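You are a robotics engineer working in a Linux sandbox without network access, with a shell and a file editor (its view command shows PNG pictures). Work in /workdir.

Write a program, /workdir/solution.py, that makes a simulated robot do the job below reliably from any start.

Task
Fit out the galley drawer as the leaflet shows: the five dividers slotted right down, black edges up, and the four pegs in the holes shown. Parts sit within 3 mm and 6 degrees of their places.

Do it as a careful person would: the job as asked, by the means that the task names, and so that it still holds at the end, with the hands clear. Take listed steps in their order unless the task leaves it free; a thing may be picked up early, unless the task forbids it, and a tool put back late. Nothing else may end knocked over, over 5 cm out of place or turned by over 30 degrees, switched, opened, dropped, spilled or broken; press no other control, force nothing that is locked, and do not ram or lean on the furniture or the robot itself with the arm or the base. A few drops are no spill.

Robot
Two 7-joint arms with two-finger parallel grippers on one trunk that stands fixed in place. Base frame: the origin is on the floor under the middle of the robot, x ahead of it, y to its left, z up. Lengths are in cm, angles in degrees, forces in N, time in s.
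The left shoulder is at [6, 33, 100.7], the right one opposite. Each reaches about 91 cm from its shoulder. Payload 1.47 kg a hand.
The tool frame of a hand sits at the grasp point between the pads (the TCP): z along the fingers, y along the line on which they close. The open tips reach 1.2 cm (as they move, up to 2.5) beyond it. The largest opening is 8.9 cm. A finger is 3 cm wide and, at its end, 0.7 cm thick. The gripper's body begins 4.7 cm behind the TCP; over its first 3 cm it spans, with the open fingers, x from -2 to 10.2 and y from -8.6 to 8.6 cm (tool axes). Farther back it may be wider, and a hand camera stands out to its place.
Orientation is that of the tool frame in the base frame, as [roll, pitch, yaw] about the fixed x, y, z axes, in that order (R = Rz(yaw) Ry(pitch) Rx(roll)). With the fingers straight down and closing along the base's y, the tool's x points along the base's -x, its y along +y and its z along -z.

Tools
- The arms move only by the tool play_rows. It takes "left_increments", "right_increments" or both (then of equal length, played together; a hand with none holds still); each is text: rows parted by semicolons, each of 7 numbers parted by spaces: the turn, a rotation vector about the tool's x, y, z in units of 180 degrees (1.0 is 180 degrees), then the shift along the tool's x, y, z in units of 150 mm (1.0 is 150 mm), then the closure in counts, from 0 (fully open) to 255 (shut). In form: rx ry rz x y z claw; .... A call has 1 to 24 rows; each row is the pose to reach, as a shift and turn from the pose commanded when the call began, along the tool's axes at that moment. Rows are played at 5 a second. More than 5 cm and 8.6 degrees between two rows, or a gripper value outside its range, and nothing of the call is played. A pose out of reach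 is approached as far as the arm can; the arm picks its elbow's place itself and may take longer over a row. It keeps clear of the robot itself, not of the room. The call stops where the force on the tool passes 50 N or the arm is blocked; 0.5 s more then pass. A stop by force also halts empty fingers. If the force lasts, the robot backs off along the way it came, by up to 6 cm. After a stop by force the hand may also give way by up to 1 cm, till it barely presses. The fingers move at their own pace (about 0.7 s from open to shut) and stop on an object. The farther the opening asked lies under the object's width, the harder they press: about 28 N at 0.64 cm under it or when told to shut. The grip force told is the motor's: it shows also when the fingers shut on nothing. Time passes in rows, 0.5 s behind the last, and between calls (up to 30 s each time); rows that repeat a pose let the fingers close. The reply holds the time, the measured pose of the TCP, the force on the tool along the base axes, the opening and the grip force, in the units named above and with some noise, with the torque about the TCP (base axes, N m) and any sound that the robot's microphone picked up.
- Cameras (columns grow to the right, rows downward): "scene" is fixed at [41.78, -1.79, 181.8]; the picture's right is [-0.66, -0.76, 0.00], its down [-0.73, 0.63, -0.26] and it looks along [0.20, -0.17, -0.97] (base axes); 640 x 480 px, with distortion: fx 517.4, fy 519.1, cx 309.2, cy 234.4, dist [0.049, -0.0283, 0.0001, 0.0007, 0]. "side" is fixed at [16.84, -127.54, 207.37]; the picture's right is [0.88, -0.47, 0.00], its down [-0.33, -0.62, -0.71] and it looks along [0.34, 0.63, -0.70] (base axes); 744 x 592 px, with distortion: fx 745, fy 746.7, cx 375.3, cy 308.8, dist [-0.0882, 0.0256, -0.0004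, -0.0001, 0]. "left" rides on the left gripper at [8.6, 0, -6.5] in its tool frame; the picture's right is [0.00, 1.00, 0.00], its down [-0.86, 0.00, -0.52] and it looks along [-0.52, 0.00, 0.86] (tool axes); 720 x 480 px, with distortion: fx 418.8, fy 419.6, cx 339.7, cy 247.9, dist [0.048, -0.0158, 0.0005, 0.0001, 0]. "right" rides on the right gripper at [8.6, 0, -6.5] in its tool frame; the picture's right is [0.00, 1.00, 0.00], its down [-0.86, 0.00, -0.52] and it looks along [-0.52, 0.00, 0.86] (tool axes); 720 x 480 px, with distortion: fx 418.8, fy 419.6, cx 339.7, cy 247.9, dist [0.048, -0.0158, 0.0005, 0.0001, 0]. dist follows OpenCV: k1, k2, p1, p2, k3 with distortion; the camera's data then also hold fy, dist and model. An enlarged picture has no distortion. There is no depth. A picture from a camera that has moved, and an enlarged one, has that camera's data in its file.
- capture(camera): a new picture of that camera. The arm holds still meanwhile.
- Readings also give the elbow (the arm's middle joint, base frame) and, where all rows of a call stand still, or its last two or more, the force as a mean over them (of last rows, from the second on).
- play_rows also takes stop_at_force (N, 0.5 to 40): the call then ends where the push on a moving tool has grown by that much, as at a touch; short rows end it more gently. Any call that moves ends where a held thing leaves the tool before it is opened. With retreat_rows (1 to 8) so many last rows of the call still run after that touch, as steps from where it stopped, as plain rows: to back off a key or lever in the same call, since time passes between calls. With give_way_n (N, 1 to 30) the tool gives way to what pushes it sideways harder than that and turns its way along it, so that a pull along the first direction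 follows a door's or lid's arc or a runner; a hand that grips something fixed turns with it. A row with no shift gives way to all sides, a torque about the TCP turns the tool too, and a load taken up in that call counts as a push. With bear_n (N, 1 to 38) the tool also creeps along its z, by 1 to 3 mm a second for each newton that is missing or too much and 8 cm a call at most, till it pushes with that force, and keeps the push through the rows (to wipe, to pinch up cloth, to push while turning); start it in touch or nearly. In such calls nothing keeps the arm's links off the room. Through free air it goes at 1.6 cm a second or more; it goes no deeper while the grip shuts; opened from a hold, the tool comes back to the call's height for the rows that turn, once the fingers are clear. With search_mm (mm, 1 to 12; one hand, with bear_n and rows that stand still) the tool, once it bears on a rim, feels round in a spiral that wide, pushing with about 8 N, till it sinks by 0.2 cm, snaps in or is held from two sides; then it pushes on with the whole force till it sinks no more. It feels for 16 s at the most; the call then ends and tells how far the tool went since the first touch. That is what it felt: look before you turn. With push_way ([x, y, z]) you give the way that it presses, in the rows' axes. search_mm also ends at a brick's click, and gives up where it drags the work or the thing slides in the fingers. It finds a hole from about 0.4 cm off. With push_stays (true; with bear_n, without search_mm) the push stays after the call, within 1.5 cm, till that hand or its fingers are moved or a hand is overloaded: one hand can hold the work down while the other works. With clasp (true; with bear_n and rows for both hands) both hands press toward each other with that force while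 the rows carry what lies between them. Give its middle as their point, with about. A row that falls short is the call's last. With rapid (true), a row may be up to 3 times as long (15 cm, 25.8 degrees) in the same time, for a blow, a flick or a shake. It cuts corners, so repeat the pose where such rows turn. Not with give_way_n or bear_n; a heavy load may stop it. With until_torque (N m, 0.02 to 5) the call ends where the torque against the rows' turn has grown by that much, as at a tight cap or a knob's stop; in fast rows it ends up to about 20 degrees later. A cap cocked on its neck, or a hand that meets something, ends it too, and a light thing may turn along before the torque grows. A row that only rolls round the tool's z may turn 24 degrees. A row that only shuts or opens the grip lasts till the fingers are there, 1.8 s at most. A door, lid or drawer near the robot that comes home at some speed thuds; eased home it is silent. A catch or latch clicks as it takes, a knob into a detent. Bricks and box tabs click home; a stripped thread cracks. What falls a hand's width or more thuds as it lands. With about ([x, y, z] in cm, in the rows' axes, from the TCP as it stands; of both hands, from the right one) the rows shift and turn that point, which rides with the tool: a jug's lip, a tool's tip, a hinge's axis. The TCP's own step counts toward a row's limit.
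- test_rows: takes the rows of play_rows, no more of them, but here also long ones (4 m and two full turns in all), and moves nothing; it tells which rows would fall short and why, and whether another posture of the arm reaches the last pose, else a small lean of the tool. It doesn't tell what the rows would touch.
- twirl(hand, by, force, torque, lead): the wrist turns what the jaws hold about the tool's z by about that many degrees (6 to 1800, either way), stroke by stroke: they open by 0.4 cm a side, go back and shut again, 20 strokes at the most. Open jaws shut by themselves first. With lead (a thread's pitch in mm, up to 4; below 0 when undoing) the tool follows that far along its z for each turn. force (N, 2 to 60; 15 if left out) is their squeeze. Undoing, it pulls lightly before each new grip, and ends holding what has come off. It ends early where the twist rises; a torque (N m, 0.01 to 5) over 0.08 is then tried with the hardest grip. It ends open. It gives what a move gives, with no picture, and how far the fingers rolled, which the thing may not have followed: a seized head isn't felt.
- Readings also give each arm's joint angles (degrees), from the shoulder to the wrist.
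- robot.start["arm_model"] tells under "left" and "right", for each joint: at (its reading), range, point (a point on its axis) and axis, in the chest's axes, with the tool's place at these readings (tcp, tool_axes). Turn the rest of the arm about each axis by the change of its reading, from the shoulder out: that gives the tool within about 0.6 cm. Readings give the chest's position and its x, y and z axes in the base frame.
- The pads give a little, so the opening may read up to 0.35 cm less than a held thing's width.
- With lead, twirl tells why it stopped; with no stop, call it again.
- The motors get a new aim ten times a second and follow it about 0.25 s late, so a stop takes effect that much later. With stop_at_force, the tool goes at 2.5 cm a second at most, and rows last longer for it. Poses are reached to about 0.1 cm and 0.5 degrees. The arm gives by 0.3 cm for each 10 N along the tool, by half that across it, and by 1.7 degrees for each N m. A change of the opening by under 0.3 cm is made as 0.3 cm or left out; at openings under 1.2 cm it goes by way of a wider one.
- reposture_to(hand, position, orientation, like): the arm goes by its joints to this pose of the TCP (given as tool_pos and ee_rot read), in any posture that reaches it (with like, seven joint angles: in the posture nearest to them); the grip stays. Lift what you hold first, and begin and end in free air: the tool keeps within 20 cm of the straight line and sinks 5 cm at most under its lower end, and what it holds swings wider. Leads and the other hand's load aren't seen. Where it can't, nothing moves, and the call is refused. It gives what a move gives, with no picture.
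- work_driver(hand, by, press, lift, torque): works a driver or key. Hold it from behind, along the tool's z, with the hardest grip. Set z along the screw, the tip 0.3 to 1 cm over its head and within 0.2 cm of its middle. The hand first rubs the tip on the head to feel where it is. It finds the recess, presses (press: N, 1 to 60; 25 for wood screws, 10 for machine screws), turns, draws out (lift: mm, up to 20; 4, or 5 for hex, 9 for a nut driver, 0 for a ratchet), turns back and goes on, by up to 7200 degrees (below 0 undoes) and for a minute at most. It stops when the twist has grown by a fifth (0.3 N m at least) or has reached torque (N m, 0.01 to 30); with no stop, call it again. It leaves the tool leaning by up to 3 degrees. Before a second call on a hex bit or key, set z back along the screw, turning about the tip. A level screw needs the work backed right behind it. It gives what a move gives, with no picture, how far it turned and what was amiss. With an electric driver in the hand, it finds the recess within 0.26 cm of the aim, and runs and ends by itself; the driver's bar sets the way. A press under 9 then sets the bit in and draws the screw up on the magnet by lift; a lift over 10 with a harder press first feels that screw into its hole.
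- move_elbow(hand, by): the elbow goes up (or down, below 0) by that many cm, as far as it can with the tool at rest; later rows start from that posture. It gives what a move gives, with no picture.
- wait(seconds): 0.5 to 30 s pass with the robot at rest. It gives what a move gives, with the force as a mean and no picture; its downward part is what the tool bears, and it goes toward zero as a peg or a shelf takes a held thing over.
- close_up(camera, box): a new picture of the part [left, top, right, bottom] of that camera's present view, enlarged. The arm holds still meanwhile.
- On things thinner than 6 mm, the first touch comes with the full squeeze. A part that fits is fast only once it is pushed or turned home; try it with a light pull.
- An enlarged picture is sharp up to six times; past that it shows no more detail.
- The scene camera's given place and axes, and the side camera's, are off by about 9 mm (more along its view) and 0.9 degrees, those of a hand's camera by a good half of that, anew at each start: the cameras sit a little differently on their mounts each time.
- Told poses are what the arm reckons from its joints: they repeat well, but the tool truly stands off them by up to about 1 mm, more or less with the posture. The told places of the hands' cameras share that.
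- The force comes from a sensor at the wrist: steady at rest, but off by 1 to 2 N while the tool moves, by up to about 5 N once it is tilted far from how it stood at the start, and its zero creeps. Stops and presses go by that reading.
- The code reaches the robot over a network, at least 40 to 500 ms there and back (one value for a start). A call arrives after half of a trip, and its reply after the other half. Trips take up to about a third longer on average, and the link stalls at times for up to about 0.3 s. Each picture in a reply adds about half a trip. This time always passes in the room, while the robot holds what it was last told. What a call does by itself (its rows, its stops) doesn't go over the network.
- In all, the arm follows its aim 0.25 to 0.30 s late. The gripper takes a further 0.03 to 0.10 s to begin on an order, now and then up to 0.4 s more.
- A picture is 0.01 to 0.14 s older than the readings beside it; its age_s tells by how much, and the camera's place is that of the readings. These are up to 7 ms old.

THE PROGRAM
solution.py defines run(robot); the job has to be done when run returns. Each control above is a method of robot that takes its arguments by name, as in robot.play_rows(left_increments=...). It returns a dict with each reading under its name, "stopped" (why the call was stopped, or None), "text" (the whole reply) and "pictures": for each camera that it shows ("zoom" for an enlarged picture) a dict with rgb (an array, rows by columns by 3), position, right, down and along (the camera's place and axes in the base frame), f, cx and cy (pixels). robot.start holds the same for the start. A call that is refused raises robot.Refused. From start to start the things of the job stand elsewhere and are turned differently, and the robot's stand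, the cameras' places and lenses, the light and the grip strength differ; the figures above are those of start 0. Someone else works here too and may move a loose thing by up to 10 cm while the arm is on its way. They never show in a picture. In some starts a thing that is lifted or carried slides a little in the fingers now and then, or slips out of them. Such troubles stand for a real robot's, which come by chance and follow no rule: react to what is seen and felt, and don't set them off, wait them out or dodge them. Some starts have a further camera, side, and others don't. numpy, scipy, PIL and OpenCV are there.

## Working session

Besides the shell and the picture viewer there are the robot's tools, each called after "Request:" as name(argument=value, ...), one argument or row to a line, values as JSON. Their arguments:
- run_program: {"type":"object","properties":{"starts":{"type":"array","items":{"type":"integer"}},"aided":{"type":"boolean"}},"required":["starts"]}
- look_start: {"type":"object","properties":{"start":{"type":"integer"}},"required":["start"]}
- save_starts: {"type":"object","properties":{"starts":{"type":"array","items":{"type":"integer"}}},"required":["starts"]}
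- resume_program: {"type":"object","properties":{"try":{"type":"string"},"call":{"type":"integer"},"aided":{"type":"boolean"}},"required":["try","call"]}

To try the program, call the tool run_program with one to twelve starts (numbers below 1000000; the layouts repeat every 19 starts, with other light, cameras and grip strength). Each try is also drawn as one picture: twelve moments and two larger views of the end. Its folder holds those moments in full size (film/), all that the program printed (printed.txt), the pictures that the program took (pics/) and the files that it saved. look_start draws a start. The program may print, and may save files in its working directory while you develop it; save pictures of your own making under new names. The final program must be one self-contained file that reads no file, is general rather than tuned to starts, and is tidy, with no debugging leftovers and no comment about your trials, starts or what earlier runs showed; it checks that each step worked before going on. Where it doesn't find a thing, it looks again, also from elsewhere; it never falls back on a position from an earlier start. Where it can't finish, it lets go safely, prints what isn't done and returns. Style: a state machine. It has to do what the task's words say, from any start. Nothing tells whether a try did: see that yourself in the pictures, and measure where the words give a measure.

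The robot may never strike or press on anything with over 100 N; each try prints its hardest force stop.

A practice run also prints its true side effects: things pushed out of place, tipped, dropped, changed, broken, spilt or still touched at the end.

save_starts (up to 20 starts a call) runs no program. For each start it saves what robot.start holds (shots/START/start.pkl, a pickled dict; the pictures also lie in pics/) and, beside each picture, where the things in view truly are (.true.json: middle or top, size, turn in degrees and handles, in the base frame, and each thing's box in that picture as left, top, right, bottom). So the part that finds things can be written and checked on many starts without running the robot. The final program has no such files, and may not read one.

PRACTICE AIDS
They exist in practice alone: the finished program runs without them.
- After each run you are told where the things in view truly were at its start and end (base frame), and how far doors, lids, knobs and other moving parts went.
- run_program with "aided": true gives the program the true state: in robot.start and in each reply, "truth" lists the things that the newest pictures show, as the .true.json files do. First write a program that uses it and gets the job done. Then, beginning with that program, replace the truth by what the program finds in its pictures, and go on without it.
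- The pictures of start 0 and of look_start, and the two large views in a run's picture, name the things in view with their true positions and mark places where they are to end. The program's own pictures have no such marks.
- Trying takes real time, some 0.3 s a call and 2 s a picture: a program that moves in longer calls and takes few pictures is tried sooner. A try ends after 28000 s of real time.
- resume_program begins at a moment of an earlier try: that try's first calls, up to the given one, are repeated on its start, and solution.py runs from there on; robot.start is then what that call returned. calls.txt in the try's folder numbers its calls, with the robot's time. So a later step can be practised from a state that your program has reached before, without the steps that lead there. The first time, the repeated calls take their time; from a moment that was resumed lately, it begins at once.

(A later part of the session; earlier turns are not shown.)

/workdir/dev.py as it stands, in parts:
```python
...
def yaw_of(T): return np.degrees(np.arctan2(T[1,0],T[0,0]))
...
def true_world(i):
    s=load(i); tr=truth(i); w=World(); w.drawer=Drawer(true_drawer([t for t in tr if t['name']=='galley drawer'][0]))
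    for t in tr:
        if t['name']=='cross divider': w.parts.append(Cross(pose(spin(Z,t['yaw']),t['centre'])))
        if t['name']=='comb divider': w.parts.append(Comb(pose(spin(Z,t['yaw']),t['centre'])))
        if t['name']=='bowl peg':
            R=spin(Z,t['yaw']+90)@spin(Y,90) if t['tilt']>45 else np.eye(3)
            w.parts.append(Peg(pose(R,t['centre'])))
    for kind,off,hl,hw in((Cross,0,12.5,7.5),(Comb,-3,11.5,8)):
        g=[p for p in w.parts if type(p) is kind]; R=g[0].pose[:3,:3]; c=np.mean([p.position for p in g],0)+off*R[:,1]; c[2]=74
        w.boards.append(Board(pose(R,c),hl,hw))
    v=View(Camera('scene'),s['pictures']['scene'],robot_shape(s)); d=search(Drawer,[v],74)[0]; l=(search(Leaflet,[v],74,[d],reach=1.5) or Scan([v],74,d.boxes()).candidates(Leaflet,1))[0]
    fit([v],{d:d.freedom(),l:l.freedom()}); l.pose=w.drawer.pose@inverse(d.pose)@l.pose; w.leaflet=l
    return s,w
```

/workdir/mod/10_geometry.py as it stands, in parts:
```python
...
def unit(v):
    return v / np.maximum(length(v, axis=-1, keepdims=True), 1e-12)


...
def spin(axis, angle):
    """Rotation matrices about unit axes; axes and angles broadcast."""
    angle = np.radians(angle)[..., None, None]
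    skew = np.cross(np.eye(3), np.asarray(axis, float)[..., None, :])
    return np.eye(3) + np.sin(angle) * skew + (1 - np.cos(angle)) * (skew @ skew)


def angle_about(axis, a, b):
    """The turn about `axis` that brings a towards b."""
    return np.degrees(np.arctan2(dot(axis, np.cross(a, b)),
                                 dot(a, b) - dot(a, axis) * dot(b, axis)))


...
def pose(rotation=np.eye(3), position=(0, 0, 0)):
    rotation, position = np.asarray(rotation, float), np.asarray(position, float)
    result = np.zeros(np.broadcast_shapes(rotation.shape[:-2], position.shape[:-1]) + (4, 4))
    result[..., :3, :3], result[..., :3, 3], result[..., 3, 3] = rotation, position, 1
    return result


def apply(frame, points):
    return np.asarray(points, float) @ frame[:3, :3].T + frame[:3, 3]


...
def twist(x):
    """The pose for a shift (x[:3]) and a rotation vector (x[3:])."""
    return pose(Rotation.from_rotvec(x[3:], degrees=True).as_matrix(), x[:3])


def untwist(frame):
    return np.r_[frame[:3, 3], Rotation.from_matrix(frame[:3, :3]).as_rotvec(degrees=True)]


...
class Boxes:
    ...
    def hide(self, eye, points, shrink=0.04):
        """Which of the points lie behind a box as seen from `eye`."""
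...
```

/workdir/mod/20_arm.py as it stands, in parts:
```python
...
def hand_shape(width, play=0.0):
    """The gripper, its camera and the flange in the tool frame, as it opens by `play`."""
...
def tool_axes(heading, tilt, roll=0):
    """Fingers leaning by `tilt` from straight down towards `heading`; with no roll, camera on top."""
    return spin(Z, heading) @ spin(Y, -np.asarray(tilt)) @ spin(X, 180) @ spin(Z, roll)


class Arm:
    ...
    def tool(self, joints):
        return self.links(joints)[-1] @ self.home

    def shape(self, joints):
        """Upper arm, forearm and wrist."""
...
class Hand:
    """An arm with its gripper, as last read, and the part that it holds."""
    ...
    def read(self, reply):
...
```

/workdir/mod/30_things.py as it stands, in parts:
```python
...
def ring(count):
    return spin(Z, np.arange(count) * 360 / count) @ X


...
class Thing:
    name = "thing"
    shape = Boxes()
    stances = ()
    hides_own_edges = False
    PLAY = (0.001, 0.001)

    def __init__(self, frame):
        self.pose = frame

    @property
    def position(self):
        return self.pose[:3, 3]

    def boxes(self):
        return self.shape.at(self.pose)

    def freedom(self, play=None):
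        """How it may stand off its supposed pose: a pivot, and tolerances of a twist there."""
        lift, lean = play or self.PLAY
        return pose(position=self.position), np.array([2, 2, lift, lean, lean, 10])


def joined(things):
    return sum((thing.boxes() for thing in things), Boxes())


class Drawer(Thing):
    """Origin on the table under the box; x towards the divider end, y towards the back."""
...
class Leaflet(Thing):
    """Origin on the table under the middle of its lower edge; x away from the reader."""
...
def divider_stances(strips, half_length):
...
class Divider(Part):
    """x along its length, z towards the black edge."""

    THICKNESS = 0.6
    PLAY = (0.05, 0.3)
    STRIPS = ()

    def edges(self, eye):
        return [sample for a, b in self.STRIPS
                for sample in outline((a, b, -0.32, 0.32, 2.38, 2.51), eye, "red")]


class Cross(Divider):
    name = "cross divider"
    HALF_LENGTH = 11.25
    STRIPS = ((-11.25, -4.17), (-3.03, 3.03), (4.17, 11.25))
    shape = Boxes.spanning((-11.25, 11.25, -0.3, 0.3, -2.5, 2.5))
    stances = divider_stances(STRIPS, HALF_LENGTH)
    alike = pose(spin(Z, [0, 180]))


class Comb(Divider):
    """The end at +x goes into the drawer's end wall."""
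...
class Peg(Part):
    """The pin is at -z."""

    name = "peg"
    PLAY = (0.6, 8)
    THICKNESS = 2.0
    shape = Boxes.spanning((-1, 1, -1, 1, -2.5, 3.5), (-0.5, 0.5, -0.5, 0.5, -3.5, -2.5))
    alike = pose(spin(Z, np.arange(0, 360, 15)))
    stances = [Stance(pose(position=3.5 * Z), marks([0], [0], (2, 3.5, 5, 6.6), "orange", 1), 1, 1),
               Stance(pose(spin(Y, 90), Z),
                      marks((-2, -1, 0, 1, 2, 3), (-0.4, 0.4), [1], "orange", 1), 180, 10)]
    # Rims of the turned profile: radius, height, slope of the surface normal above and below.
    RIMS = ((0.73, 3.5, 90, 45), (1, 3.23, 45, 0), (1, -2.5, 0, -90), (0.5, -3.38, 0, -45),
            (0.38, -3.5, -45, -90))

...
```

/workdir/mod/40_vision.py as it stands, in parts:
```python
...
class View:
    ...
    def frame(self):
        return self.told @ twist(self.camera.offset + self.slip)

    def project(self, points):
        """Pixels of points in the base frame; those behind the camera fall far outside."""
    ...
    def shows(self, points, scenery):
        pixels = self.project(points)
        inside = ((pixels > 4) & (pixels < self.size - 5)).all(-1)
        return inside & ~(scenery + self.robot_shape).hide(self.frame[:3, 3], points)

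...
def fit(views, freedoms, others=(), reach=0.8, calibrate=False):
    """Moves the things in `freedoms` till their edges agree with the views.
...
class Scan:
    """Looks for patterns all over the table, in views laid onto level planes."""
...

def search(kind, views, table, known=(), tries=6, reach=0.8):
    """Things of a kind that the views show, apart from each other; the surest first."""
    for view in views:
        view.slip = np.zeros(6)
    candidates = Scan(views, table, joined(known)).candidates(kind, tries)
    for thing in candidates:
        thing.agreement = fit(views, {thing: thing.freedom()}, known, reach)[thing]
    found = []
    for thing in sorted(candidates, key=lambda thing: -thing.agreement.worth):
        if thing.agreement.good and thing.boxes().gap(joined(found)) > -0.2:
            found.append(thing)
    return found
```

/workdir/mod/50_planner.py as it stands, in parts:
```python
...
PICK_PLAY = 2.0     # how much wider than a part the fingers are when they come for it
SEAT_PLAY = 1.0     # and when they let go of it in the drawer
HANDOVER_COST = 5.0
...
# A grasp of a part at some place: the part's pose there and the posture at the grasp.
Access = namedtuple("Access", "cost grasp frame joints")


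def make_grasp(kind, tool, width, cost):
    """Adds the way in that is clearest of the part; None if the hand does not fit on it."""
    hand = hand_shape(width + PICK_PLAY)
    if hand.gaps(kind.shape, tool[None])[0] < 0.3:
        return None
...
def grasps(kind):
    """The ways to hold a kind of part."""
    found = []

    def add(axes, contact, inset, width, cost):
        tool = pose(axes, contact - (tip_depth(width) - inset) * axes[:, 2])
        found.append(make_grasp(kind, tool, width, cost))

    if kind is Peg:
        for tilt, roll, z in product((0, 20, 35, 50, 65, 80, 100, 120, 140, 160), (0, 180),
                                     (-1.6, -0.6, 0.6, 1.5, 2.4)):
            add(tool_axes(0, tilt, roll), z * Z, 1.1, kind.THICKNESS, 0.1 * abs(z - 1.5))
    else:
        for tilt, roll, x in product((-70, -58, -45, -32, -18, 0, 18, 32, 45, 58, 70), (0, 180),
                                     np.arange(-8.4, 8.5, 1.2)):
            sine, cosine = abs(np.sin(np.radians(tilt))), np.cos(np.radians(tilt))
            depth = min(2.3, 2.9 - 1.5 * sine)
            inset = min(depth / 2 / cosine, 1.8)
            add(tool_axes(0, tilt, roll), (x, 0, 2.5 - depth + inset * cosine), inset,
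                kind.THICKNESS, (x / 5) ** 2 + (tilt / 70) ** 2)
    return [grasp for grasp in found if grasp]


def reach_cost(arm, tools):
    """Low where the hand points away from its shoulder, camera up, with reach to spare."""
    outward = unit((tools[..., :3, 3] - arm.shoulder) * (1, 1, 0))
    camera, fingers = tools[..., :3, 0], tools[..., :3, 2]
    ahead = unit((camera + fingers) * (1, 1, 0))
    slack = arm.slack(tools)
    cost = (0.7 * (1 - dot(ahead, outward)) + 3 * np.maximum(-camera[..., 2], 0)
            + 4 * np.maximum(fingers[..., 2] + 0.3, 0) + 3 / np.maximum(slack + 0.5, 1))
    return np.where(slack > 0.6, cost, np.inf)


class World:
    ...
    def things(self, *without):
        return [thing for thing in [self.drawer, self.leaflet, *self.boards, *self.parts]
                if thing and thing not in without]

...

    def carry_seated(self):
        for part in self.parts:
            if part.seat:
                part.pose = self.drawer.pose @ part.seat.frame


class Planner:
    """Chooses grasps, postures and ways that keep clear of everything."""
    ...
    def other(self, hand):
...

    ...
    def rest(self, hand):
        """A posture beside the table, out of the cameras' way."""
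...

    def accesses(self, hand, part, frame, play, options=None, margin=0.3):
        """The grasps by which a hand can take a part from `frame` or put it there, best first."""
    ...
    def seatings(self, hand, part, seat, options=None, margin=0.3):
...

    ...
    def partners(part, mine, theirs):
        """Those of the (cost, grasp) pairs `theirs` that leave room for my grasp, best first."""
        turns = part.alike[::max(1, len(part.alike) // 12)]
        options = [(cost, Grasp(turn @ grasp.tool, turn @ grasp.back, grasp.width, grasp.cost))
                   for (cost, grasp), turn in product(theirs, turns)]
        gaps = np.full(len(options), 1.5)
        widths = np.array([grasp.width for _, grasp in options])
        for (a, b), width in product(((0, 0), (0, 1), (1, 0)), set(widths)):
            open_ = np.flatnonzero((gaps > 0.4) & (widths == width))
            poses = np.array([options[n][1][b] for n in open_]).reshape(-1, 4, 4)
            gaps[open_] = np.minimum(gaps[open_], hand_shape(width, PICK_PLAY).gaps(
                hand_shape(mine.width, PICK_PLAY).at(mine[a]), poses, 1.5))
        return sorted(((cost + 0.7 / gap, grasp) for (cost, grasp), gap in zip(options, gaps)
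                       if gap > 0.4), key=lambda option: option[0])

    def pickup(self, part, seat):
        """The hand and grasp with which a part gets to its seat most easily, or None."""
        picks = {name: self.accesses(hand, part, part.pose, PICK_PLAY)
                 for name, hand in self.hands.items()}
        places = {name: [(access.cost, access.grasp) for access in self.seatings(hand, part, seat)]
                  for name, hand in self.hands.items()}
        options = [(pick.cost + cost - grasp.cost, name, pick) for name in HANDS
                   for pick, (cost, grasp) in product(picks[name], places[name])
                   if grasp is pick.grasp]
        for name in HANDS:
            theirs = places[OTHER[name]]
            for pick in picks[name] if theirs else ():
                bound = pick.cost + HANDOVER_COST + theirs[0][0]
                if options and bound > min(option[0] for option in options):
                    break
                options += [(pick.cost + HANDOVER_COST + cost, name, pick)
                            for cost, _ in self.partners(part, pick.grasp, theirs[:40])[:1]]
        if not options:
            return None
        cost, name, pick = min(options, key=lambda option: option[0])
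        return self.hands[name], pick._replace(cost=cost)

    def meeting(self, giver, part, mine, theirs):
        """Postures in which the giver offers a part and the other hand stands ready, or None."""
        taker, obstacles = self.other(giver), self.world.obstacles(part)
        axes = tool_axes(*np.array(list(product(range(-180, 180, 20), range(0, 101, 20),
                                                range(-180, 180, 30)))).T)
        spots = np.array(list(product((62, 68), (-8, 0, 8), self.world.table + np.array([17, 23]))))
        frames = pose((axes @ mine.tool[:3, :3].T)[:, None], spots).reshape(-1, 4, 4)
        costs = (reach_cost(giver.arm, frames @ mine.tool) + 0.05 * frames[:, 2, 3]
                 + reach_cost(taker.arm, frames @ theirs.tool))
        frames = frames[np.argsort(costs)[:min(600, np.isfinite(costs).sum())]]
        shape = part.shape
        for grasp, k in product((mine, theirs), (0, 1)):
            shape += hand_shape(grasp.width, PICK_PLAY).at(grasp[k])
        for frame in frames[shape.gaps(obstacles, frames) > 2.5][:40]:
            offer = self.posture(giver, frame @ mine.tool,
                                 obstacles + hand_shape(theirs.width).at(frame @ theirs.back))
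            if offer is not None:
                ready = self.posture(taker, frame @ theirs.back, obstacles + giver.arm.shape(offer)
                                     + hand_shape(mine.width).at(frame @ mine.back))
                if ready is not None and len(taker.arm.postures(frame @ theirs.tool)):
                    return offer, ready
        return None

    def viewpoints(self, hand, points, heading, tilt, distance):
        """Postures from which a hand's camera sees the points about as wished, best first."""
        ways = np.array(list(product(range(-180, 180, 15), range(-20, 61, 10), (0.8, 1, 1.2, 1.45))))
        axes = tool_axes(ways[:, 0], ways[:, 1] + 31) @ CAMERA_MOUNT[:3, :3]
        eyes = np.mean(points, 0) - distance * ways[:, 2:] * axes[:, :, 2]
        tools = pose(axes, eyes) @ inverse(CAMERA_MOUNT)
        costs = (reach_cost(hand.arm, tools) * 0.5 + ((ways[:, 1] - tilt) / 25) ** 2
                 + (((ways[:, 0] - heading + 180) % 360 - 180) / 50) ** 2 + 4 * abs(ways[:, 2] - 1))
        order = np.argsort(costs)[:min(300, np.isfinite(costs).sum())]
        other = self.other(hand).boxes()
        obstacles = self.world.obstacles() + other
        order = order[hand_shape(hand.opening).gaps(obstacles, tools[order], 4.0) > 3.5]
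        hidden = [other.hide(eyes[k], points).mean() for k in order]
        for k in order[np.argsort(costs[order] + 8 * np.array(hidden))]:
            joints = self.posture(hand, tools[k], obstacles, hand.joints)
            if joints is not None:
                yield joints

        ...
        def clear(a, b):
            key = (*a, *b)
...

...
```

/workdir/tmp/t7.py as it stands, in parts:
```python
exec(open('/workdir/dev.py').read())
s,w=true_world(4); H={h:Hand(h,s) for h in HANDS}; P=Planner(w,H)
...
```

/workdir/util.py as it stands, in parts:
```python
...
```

```bash
cd /workdir && python - <<'EOF'
p='mod/30_things.py'; s=open(p).read()
s=s.replace('''    stances = ()
''','''    stances = ()
    alike = pose()[None]
''',1)
s=s.replace('''    stances = divider_stances(STRIPS, HALF_LENGTH)
    alike = pose()[None]
''','''    stances = divider_stances(STRIPS, HALF_LENGTH)
''')
s=s.replace('''    PLAY = (0.05, 0.3)
''','''    PLAY = (0.2, 0.5)
    ENTRY = 5.2
''').replace('''    PLAY = (0.6, 8)
''','''    PLAY = (0.6, 8)
    ENTRY = 1.0
''')
s+='''class Seat:
    """A place in the drawer for a kind of part; `frame` is the part's pose in the drawer's."""

    def __init__(self, kind, x, y):
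        self.kind = kind
        self.frame = pose(spin(Z, 90 * (kind is Cross)), (x, y, Drawer.FLOOR + 2.5))

    def __str__(self):
        return "{} at ({:g}, {:g}) in the drawer".format(self.kind.name, *self.frame[:2, 3])


def divider_seats():
    return ([Seat(Cross, x, 0) for x in reversed(Drawer.CROSS_GROOVES)]
            + [Seat(Comb, 6.38, y) for y in reversed(Drawer.COMB_GROOVES)])


'''
open(p,'w').write(s)

p='mod/40_vision.py'; s=open(p).read()
a=s.index('def search(')
s=s[:a]+'''def search(kinds, views, table, known=(), tries=6, reach=0.8):
    """Things of these kinds that the views show, apart from each other; the surest first."""
    for view in views:
        view.slip = np.zeros(6)
    scan = Scan(views, table, joined(known))
    candidates = [thing for kind in kinds for thing in scan.candidates(kind, tries)]
    for thing in candidates:
        thing.agreement = fit(views, {thing: thing.freedom()}, known, reach)[thing]
    found = []
    for thing in sorted(candidates, key=lambda thing: -thing.agreement.worth):
        if thing.agreement.good and thing.boxes().gap(joined(found)) > -0.2:
            found.append(thing)
    return found


def notch_contrast(comb, views, scenery):
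    """How much better the views show the comb's notches than those of one turned end for end."""
    total = 0.0
    spots = np.array([(x + aside, 0, z) for x in Comb.NOTCHES for z in np.arange(-2.2, 0, 0.3)
                      for aside in (0, -0.9, 0.9)])
    for view, sign in product(views, (1, -1)):
        eye = apply(inverse(comb.pose), view.frame[:3, 3])
        if abs(unit(eye)[1]) > 0.3:
            points = apply(comb.pose, spots * (sign, 1, 1) + 0.3 * np.sign(eye[1]) * Y)
            shown = view.shows(points, scenery).reshape(-1, 3).all(1)
            for channel in ("light", "warm"):
                values = view.values(channel, view.project(points)).reshape(-1, 3)[shown]
                total += sign * abs(values[:, 1:] - values[:, :1]).min(1).sum()
    return total


def read_peg_holes(view, leaflet):
    """The holes that hold pegs in the leaflet's drawing from above, or None if it isn't clear."""
    def warmth(spots, shift):
        x, y = np.moveaxis(np.array(spots, float) * 0.341 + shift, -1, 0)
        points = apply(leaflet.pose @ Leaflet.SHEET, np.stack([0 * x, -13.56 - x, 7.0 + y], -1))
        return view.values("warm", view.project(points))

    holes = np.array(Drawer.HOLES)
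    walls = [(-16.6, y) for y in range(-9, 10, 2)] + [(x, 11.4) for x in range(-15, -4)]
    floor = list(product((-15.2, -11.75, -8.25, -4.8), (-9.8, -6, -2, 2, 6, 9.8)))
    shift = max(product(np.arange(-1, 1, 0.04), repeat=2), key=lambda shift: (
        warmth(holes, shift).mean() + warmth(walls, shift).mean() - 2 * warmth(floor, shift).mean()))
    filled = warmth(holes[:, None] + 0.75 * ring(12)[:, :2], shift).mean(1)
    order = np.argsort(-filled)
    if filled[order[3]] - filled[order[4]] < max(0.04, filled[order[4]] - filled[order[-1]]):
        return None
    return sorted((Drawer.HOLES[k] for k in order[:4]), key=lambda hole: (-hole[1], hole[0]))


'''
open(p,'w').write(s)

p='mod/50_planner.py'; s=open(p).read()
s=s.replace('''    else:
        for tilt, roll, x in product((-70''','''    elif kind is Drawer:
        walls = [(0, (x, -12.15, 5.2), 2.7) for x in range(-13, 14, 2)]
        walls += [(90, (x, y, 5.2), 1.2) for x in (-16.6, 16.6) for y in range(-8, 9, 2)]
        for (heading, contact, width), tilt, roll in product(walls, (-35, -18, 0, 18, 35), (0, 180)):
            add(tool_axes(heading, tilt, roll), contact, 1.2, width, (tilt / 50) ** 2)
    else:
        for tilt, roll, x in product((-70''')
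s=s.replace('''    """The ways to hold a kind of part."""''','''    """The ways to hold a kind of thing."""''')
s=s.replace('''def reach_cost(''','''@cache
def seat_tools(seat):
    """Tool poses in the drawer's frame, by turn and grasp, and which of them have room there."""
    options = grasps(seat.kind)
    tools = (seat.frame @ seat.kind.alike)[:, None] @ np.array([grasp.tool for grasp in options])
    around = sum((other.kind.shape.at(other.frame) for other in divider_seats()
                  if other.kind is not seat.kind and seat.kind is not Cross), Drawer.shape)
    gaps = hand_shape(seat.kind.THICKNESS, SEAT_PLAY).gaps(around, tools.reshape(-1, 4, 4), 1.0)
    return tools, gaps.reshape(tools.shape[:2]) > 0.35


def reach_cost(''')
s=s.replace('''        gaps = np.full(len(options), 1.5)
        widths = np.array([grasp.width for _, grasp in options])
''','''        wrists = np.array([grasp.tool for _, grasp in options]) - mine.tool
        gaps = np.minimum(length(wrists @ (0, 0, -25, 1), axis=1) / 4 - 6.4, 1.5)
        widths = np.array([grasp.width for _, grasp in options])
''')
a=s.index('    def pickup('); b=s.index('    def meeting(')
s=s[:a]+'''    def pickup(self, part, frame, seat, handover=True):
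        """The hand and grasp with which a part at `frame` gets to a seat most easily, or None."""
        picks = {name: self.accesses(hand, part, frame, PICK_PLAY)
                 for name, hand in self.hands.items()}
        places = {name: [(access.cost, access.grasp) for access in self.seatings(hand, part, seat)]
                  for name, hand in self.hands.items()}
        plans = [Plan(pick.cost + cost - grasp.cost, part, seat, hand, pick)
                 for name, hand in self.hands.items()
                 for pick, (cost, grasp) in product(picks[name], places[name]) if grasp is pick.grasp]
        for name, hand in self.hands.items():
            theirs = places[OTHER[name]]
            for pick in picks[name] if theirs and handover else ():
                if plans and pick.cost + HANDOVER_COST + theirs[0][0] > cheapest(plans).cost:
                    break
                plans += [Plan(pick.cost + HANDOVER_COST + cost, part, seat, hand, pick)
                          for cost, _ in self.partners(part, pick.grasp, theirs[:40])[:1]]
        return cheapest(plans)

    def pickup_by_stage(self, peg, seat, spare_seats):
        """A plan that leaves a peg in a spare hole from which the other hand can take it on."""
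        plans = []
        for stage in spare_seats:
            first = self.pickup(peg, peg.pose, stage, handover=False)
            second = first and self.pickup(peg, self.world.drawer.pose @ stage.frame, seat, False)
            if second:
                plans.append(first._replace(cost=first.cost + second.cost))
        return cheapest(plans)

    def handy_drawer_poses(self, home, jobs):
        """Poses near `home` that bring the (part, seat) jobs into better reach, the best first."""
        drawer = self.world.drawer
        moves = np.array(list(product((0, -2, -3.5, -5, -6.5, -8), range(-4, 5, 2), range(-14, 15, 7))))
        frames = pose(spin(Z, moves[:, 2]) @ home[:3, :3], home[:3, 3] + moves * (1, 1, 0))
        frames = np.concatenate([drawer.pose[None], frames])
        costs = np.r_[0, 4 + 0.3 * length(moves[:, :2], axis=1) + 0.12 * abs(moves[:, 2])]
        for part, seat in jobs:
            options = grasps(seat.kind)
            tools, free = seat_tools(seat)
            sources = (part.pose @ part.alike)[:, None] @ np.array([grasp.tool for grasp in options])
            picks, places = [], []
            for hand in self.hands.values():
                picks.append(reach_cost(hand.arm, sources).min(0) + [grasp.cost for grasp in options])
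                place = np.full((len(frames),) + free.shape, np.inf)
                place[:, free] = reach_cost(hand.arm, frames[:, None] @ tools[free])
                places.append(place.min(1))
            direct = (np.array(picks)[:, None] + places).min((0, 2))
            passed = HANDOVER_COST + min(np.min(picks), 10) + np.min(places, (0, 2))
            costs += np.minimum(np.minimum(direct, passed), 40)
        return [frames[k] for k in np.argsort(costs) if costs[k] < costs[0]]

    def drawer_move(self, goal):
        """The hand and grasp with which the drawer can be slid to `goal` untouched, or None."""
        drawer, world = self.world.drawer, self.world
        start, motion = drawer.pose, untwist(inverse(drawer.pose) @ goal)
        way = np.array([start @ twist(motion * share) for share in np.linspace(0, 1, 6)])
        for thing in world.things(drawer, *(part for part in world.parts if part.seat)):
            gaps = drawer.shape.gaps(thing.boxes(), way)
            if gaps.min() < min(gaps[0] - 0.1, 1.0 if isinstance(thing, Part) else 0.4):
                return None
        plans = []
        for hand in self.hands.values():
            starts = self.accesses(hand, drawer, start, PICK_PLAY)
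            world.put_drawer(goal)
            ends = self.accesses(hand, drawer, goal, PICK_PLAY)
            world.put_drawer(start)
            for first, last in product(starts, ends):
                if first.grasp is last.grasp:
                    # Sliding friction has a line of action; a grip on it need bear no torque.
                    torque = (np.cross(first.grasp.tool[:3, 3], motion[:3])[2]
                              - 14 ** 2 * np.radians(motion[5]))
                    cost = first.cost + last.cost + 0.5 * abs(torque) / (length(motion[:3]) + 1)
                    plans.append(Plan(cost, drawer, None, hand, first))
        return cheapest(plans)

'''+s[b:]
s=s.replace('''Access = namedtuple("Access", "cost grasp frame joints")
''','''Access = namedtuple("Access", "cost grasp frame joints")
Plan = namedtuple("Plan", "cost part seat hand access")


def cheapest(plans):
    return min(filter(None, plans), key=lambda plan: plan.cost, default=None)
''')
s=s.replace('''    def carry_seated(self):
        for part''','''    def put_drawer(self, frame):
        """Notes the drawer's pose, and with it that of the parts in it."""
        self.drawer.pose = frame
        for part''')
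s=s.replace("hidden = [other.hide(eyes[k], points).mean() for k in order]","hidden = [obstacles.hide(eyes[k], points).mean() for k in order]")
s=s.replace('''        other = self.other(hand).boxes()
        obstacles = self.world.obstacles() + other
        order = order[hand_shape(hand.opening).gaps(obstacles, tools[order], 4.0) > 3.5]
        hidden = [obstacles.hide''','''        other = self.other(hand)
        obstacles = self.world.obstacles() + other.boxes()
        order = order[hand_shape(hand.opening).gaps(obstacles, tools[order], 4.0) > 3.5]
        screens = joined(self.world.things(other.part)) + other.boxes()
        hidden = [screens.hide''')
open(p,'w').write(s)
s=open('dev.py').read().replace("search(Drawer,","search([Drawer],").replace("search(Leaflet,","search([Leaflet],"); open('dev.py','w').write(s)
EOF
cat > tmp/t5.py <<'EOF'
exec(open('/workdir/dev.py').read())
import time
def desc(g):
    T=g.tool; return 't%d%s x%.1f'%(round(angle_about(-Y,-Z,T[:3,2])),'' if T[1,1]<0 else 'r',(T[:3,3]+1.3*T[:3,2])[0])
for i in map(int,sys.argv[1:]):
    s,w=true_world(i); H={h:Hand(h,s) for h in HANDS}; P=Planner(w,H); t0=time.time(); out=[]
    if w.leaflet.position[0]<80: w.leaflet.pose=pose(spin(Z,-7),(95,-11,74))
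    for h in H.values(): h.joints=P.rest(h); h.tool=h.arm.tool(h.joints)
    seats=divider_seats()+[Seat(Peg,u,v) for v in(4,-4) for u in(-13.5,-6.5)]; home=w.drawer.pose
    spare=[Seat(Peg,*h) for h in ((-6.5,-8),(-10,-8),(-10,0),(-6.5,0))]
    for n,seat in enumerate(seats):
        jobs=[j for k in(Cross,Comb,Peg) for j in zip([p for p in w.parts if type(p) is k and not p.seat],[x for x in seats[n:] if x.kind is k])]
        for g in P.handy_drawer_poses(home,jobs):
            m=P.drawer_move(g)
            if m: out.append('MOVE %s %s %.0f %s'%(m.hand.name[0],(g-home)[:2,3],yaw_of(g)-yaw_of(home),m.access.grasp.tool[:2,3].round())); w.put_drawer(g); break
        loose=[p for p in w.parts if type(p) is seat.kind and not p.seat]
        r=cheapest([P.pickup(p,p.pose,seat) for p in loose]); o=''
        if not r and seat.kind is Peg: r=cheapest([P.pickup_by_stage(p,seat,spare) for p in loose]); o='S'
        if not r: out.append('NONE'); continue
        h,a,part=r.hand,r.access,r.part; d=P.seatings(h,part,r.seat,[a.grasp]); o+='%s %s c%.1f'%(h.name[0],desc(a.grasp),r.cost)
        if not d:
            pl=[(x.cost,x.grasp) for x in P.seatings(P.other(h),part,seat)]; m=[P.meeting(h,part,a.grasp,g) for c,g in P.partners(part,a.grasp,pl)[:3]]; o+=' H'+''.join('+' if x else '!' for x in m)
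        out.append(o); part.seat=seat; w.put_drawer(w.drawer.pose)
    print(i,'%.0fs'%(time.time()-t0),'|'.join(out), 'back',bool(P.drawer_move(home)))
EOF
export OMP_NUM_THREADS=1; (python tmp/t5.py 0 1 2 3 4 5 6 7 8 > tmp/o1 2>&1 & python tmp/t5.py 9 10 11 12 13 14 15 16 17 18 > tmp/o2 2>&1; wait; cat tmp/o1 tmp/o2)
```

```text
0 9s l t-18 x2.4 c10.6 H+++|l t18 x-4.8 c4.3|l t32 x-1.2 c2.1|r t0 x1.2 c5.2|r t0 x0.0 c3.0|r t65 x-0.1 c2.8|r t35 x-0.1 c2.2|r t50 x-0.1 c1.9|r t50 x-0.1 c3.0 back True
1 12s MOVE l [-8. -4.] 0 [  7. -12.]|l t0 x-1.2 c2.0|l t0r x1.2 c1.9|l t-18r x-0.0 c1.6|r t0 x1.2 c5.8|NONE|l t20 x-0.0 c2.4|r t35 x-0.1 c2.1|r t50 x-0.1 c1.8|r t50 x-0.1 c1.9 back True
2 12s MOVE l [-8. -2.] 0 [  3. -12.]|l t0 x-2.4 c2.1|l t0 x-1.2 c1.7|l t-18r x-0.0 c1.4|r t45 x-8.3 c14.7 H+|NONE|r t65 x-0.1 c2.9|r t35 x-0.1 c2.1|r t50 x-0.1 c1.9|NONE back True
3 11s MOVE r [-8. -2.] 0 [  3. -12.]|l t-18r x1.2 c2.3|l t-18r x-0.0 c2.2|l t-18r x-0.0 c1.6|r t0 x0.0 c4.9|r t18 x7.2 c5.9|r t65 x-0.1 c2.7|r t35 x-0.1 c1.9|r t50 x-0.1 c1.8|r t35 x-0.1 c1.9 back True
4 12s MOVE l [-8. -2.] 0 [  1. -12.]|l t0 x-2.4 c2.3|l t0 x-1.2 c2.0|l t18 x0.0 c1.6|r t0 x0.0 c3.6|r t0 x0.0 c3.2|r t50 x-0.1 c2.1|r t20 x-0.0 c1.8|r t50 x-0.1 c1.8|r t35 x-0.1 c2.5 back True
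5 12s MOVE r [-8. -2.] -14 [  7. -12.]|l t0 x-2.4 c2.1|l t0r x2.4 c2.0|l t-18r x-0.0 c1.5|r t45 x-8.3 c14.1 H++|r t18 x7.2 c6.3|l t20 x-0.0 c2.8|r t35 x-0.1 c2.1|r t50 x-0.1 c2.5|NONE back True
6 12s MOVE l [-8. -2.] 0 [  1. -12.]|l t0 x-1.2 c2.1|l t0 x-1.2 c1.9|l t18 x0.0 c1.7|r t45 x-8.3 c13.3 H++|r t0 x0.0 c4.9|l t20 x-0.0 c2.8|r t35 x-0.1 c2.0|r t50 x-0.1 c2.0|r t50 x-0.1 c4.0 back True
7 13s MOVE l [-8. -2.] 0 [  3. -12.]|l t0 x-1.2 c1.9|l t0r x1.2 c2.0|l t-18r x-0.0 c1.8|r t0 x0.0 c4.1|r t0 x0.0 c4.0|r t50 x-0.1 c2.4|r t35 x-0.1 c1.8|r t50 x-0.1 c1.8|r t35 x-0.1 c1.9 back True
8 12s MOVE l [-8. -2.] 0 [  3. -12.]|l t-18r x1.2 c2.6|l t-18r x-0.0 c2.3|l t18 x0.0 c1.6|r t0 x0.0 c3.3|NONE|r t50 x-0.1 c2.0|r t20 x-0.0 c1.8|r t50 x-0.1 c1.8|r t50 x-0.1 c2.5 back True
9 10s l t18 x-2.4 c3.2|l t18 x-1.2 c2.5|l t-18r x1.2 c1.8|r t0 x1.2 c4.4|r t0 x0.0 c3.0|r t65 x-0.1 c2.8|r t35 x-0.1 c2.1|r t50 x-0.1 c2.0|NONE back True
10 10s MOVE l [-8.  0.] 14 [-17.   4.]|l t-18r x7.2 c6.5|l t-18r x1.2 c2.9|l t-18r x-0.0 c1.8|r t0 x-4.8 c3.6|r t18 x1.2 c3.0|r t0r x0.0 c1.3|r t35 x-0.1 c1.2|r t20 x-0.0 c1.6|r t50 x-0.1 c2.2 back True
11 11s MOVE r [-8.  0.] 0 [ -1. -12.]|l t18 x-3.6 c3.4|l t18 x-1.2 c2.5|l t-18r x-0.0 c1.7|r t0 x0.0 c3.4|r t0 x0.0 c3.0|r t50 x-0.1 c2.2|r t20 x-0.0 c1.8|r t50 x-0.1 c1.8|r t35 x-0.1 c2.6 back False
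12 11s MOVE r [-8.  0.] -14 [  7. -12.]|l t0r x1.2 c1.8|l t0 x-2.4 c2.0|l t-18r x-0.0 c1.6|r t45 x-8.3 c13.2 H+++|r t18 x7.2 c7.2|l t35 x-0.1 c2.8|r t35 x-0.1 c2.1|r t50 x-0.1 c2.1|r t35 x-0.1 c2.3 back True
13 11s MOVE l [-8. -2.] 0 [  1. -12.]|l t18 x-1.2 c2.7|l t-18r x-0.0 c2.3|l t-18r x-0.0 c1.7|r t0 x0.0 c3.5|r t0 x0.0 c3.0|r t50 x-0.1 c2.3|r t20 x-0.0 c1.8|r t50 x-0.1 c1.8|r t35 x-0.1 c2.4 back True
14 12s MOVE r [-8. -2.] 0 [  3. -12.]|l t18 x-1.2 c2.4|l t-18r x-0.0 c1.6|l t-18r x-0.0 c1.5|r t0 x0.0 c3.6|r t18 x7.2 c5.9|r t50 x-0.1 c2.2|r t20 x-0.0 c1.7|r t50 x-0.1 c1.7|r t50 x-0.1 c3.3 back True
15 12s MOVE r [-6.5 -2. ] 0 [  3. -12.]|l t-18r x1.2 c2.4|l t-18r x-0.0 c2.2|l t18 x0.0 c1.6|r t0 x1.2 c3.4|r t0 x-4.8 c4.6|r t50 x-0.1 c2.1|r t35 x-0.1 c1.8|r t50 x-0.1 c1.8|r t35 x-0.1 c1.9 back True
16 10s l t18 x-6.0 c4.6|l t18 x-2.4 c3.1|l t32 x0.0 c2.0|r t0 x1.2 c3.7|r t0 x0.0 c3.0|r t50 x-0.1 c2.5|r t20 x-0.0 c1.9|r t50 x-0.1 c2.1|r t20 x-0.0 c1.6 back True
17 13s MOVE l [-8. -2.] 0 [  3. -12.]|l t0r x1.2 c1.9|l t0r x1.2 c1.6|l t-18r x-0.0 c1.5|r t0 x-4.8 c5.2|r t18 x1.2 c4.4|r t50 x-0.1 c2.0|r t35 x-0.1 c1.7|r t50 x-0.1 c1.7|r t35 x-0.1 c1.8 back True
18 11s MOVE r [-6.5  0. ] 0 [ -1. -12.]|l t18 x-2.4 c3.1|l t-18r x1.2 c2.5|l t18 x-1.2 c1.8|r t0 x0.0 c3.3|r t0 x0.0 c2.9|r t50 x-0.1 c2.0|r t20 x-0.0 c1.7|r t50 x-0.1 c1.7|r t35 x-0.1 c2.4 back True
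```

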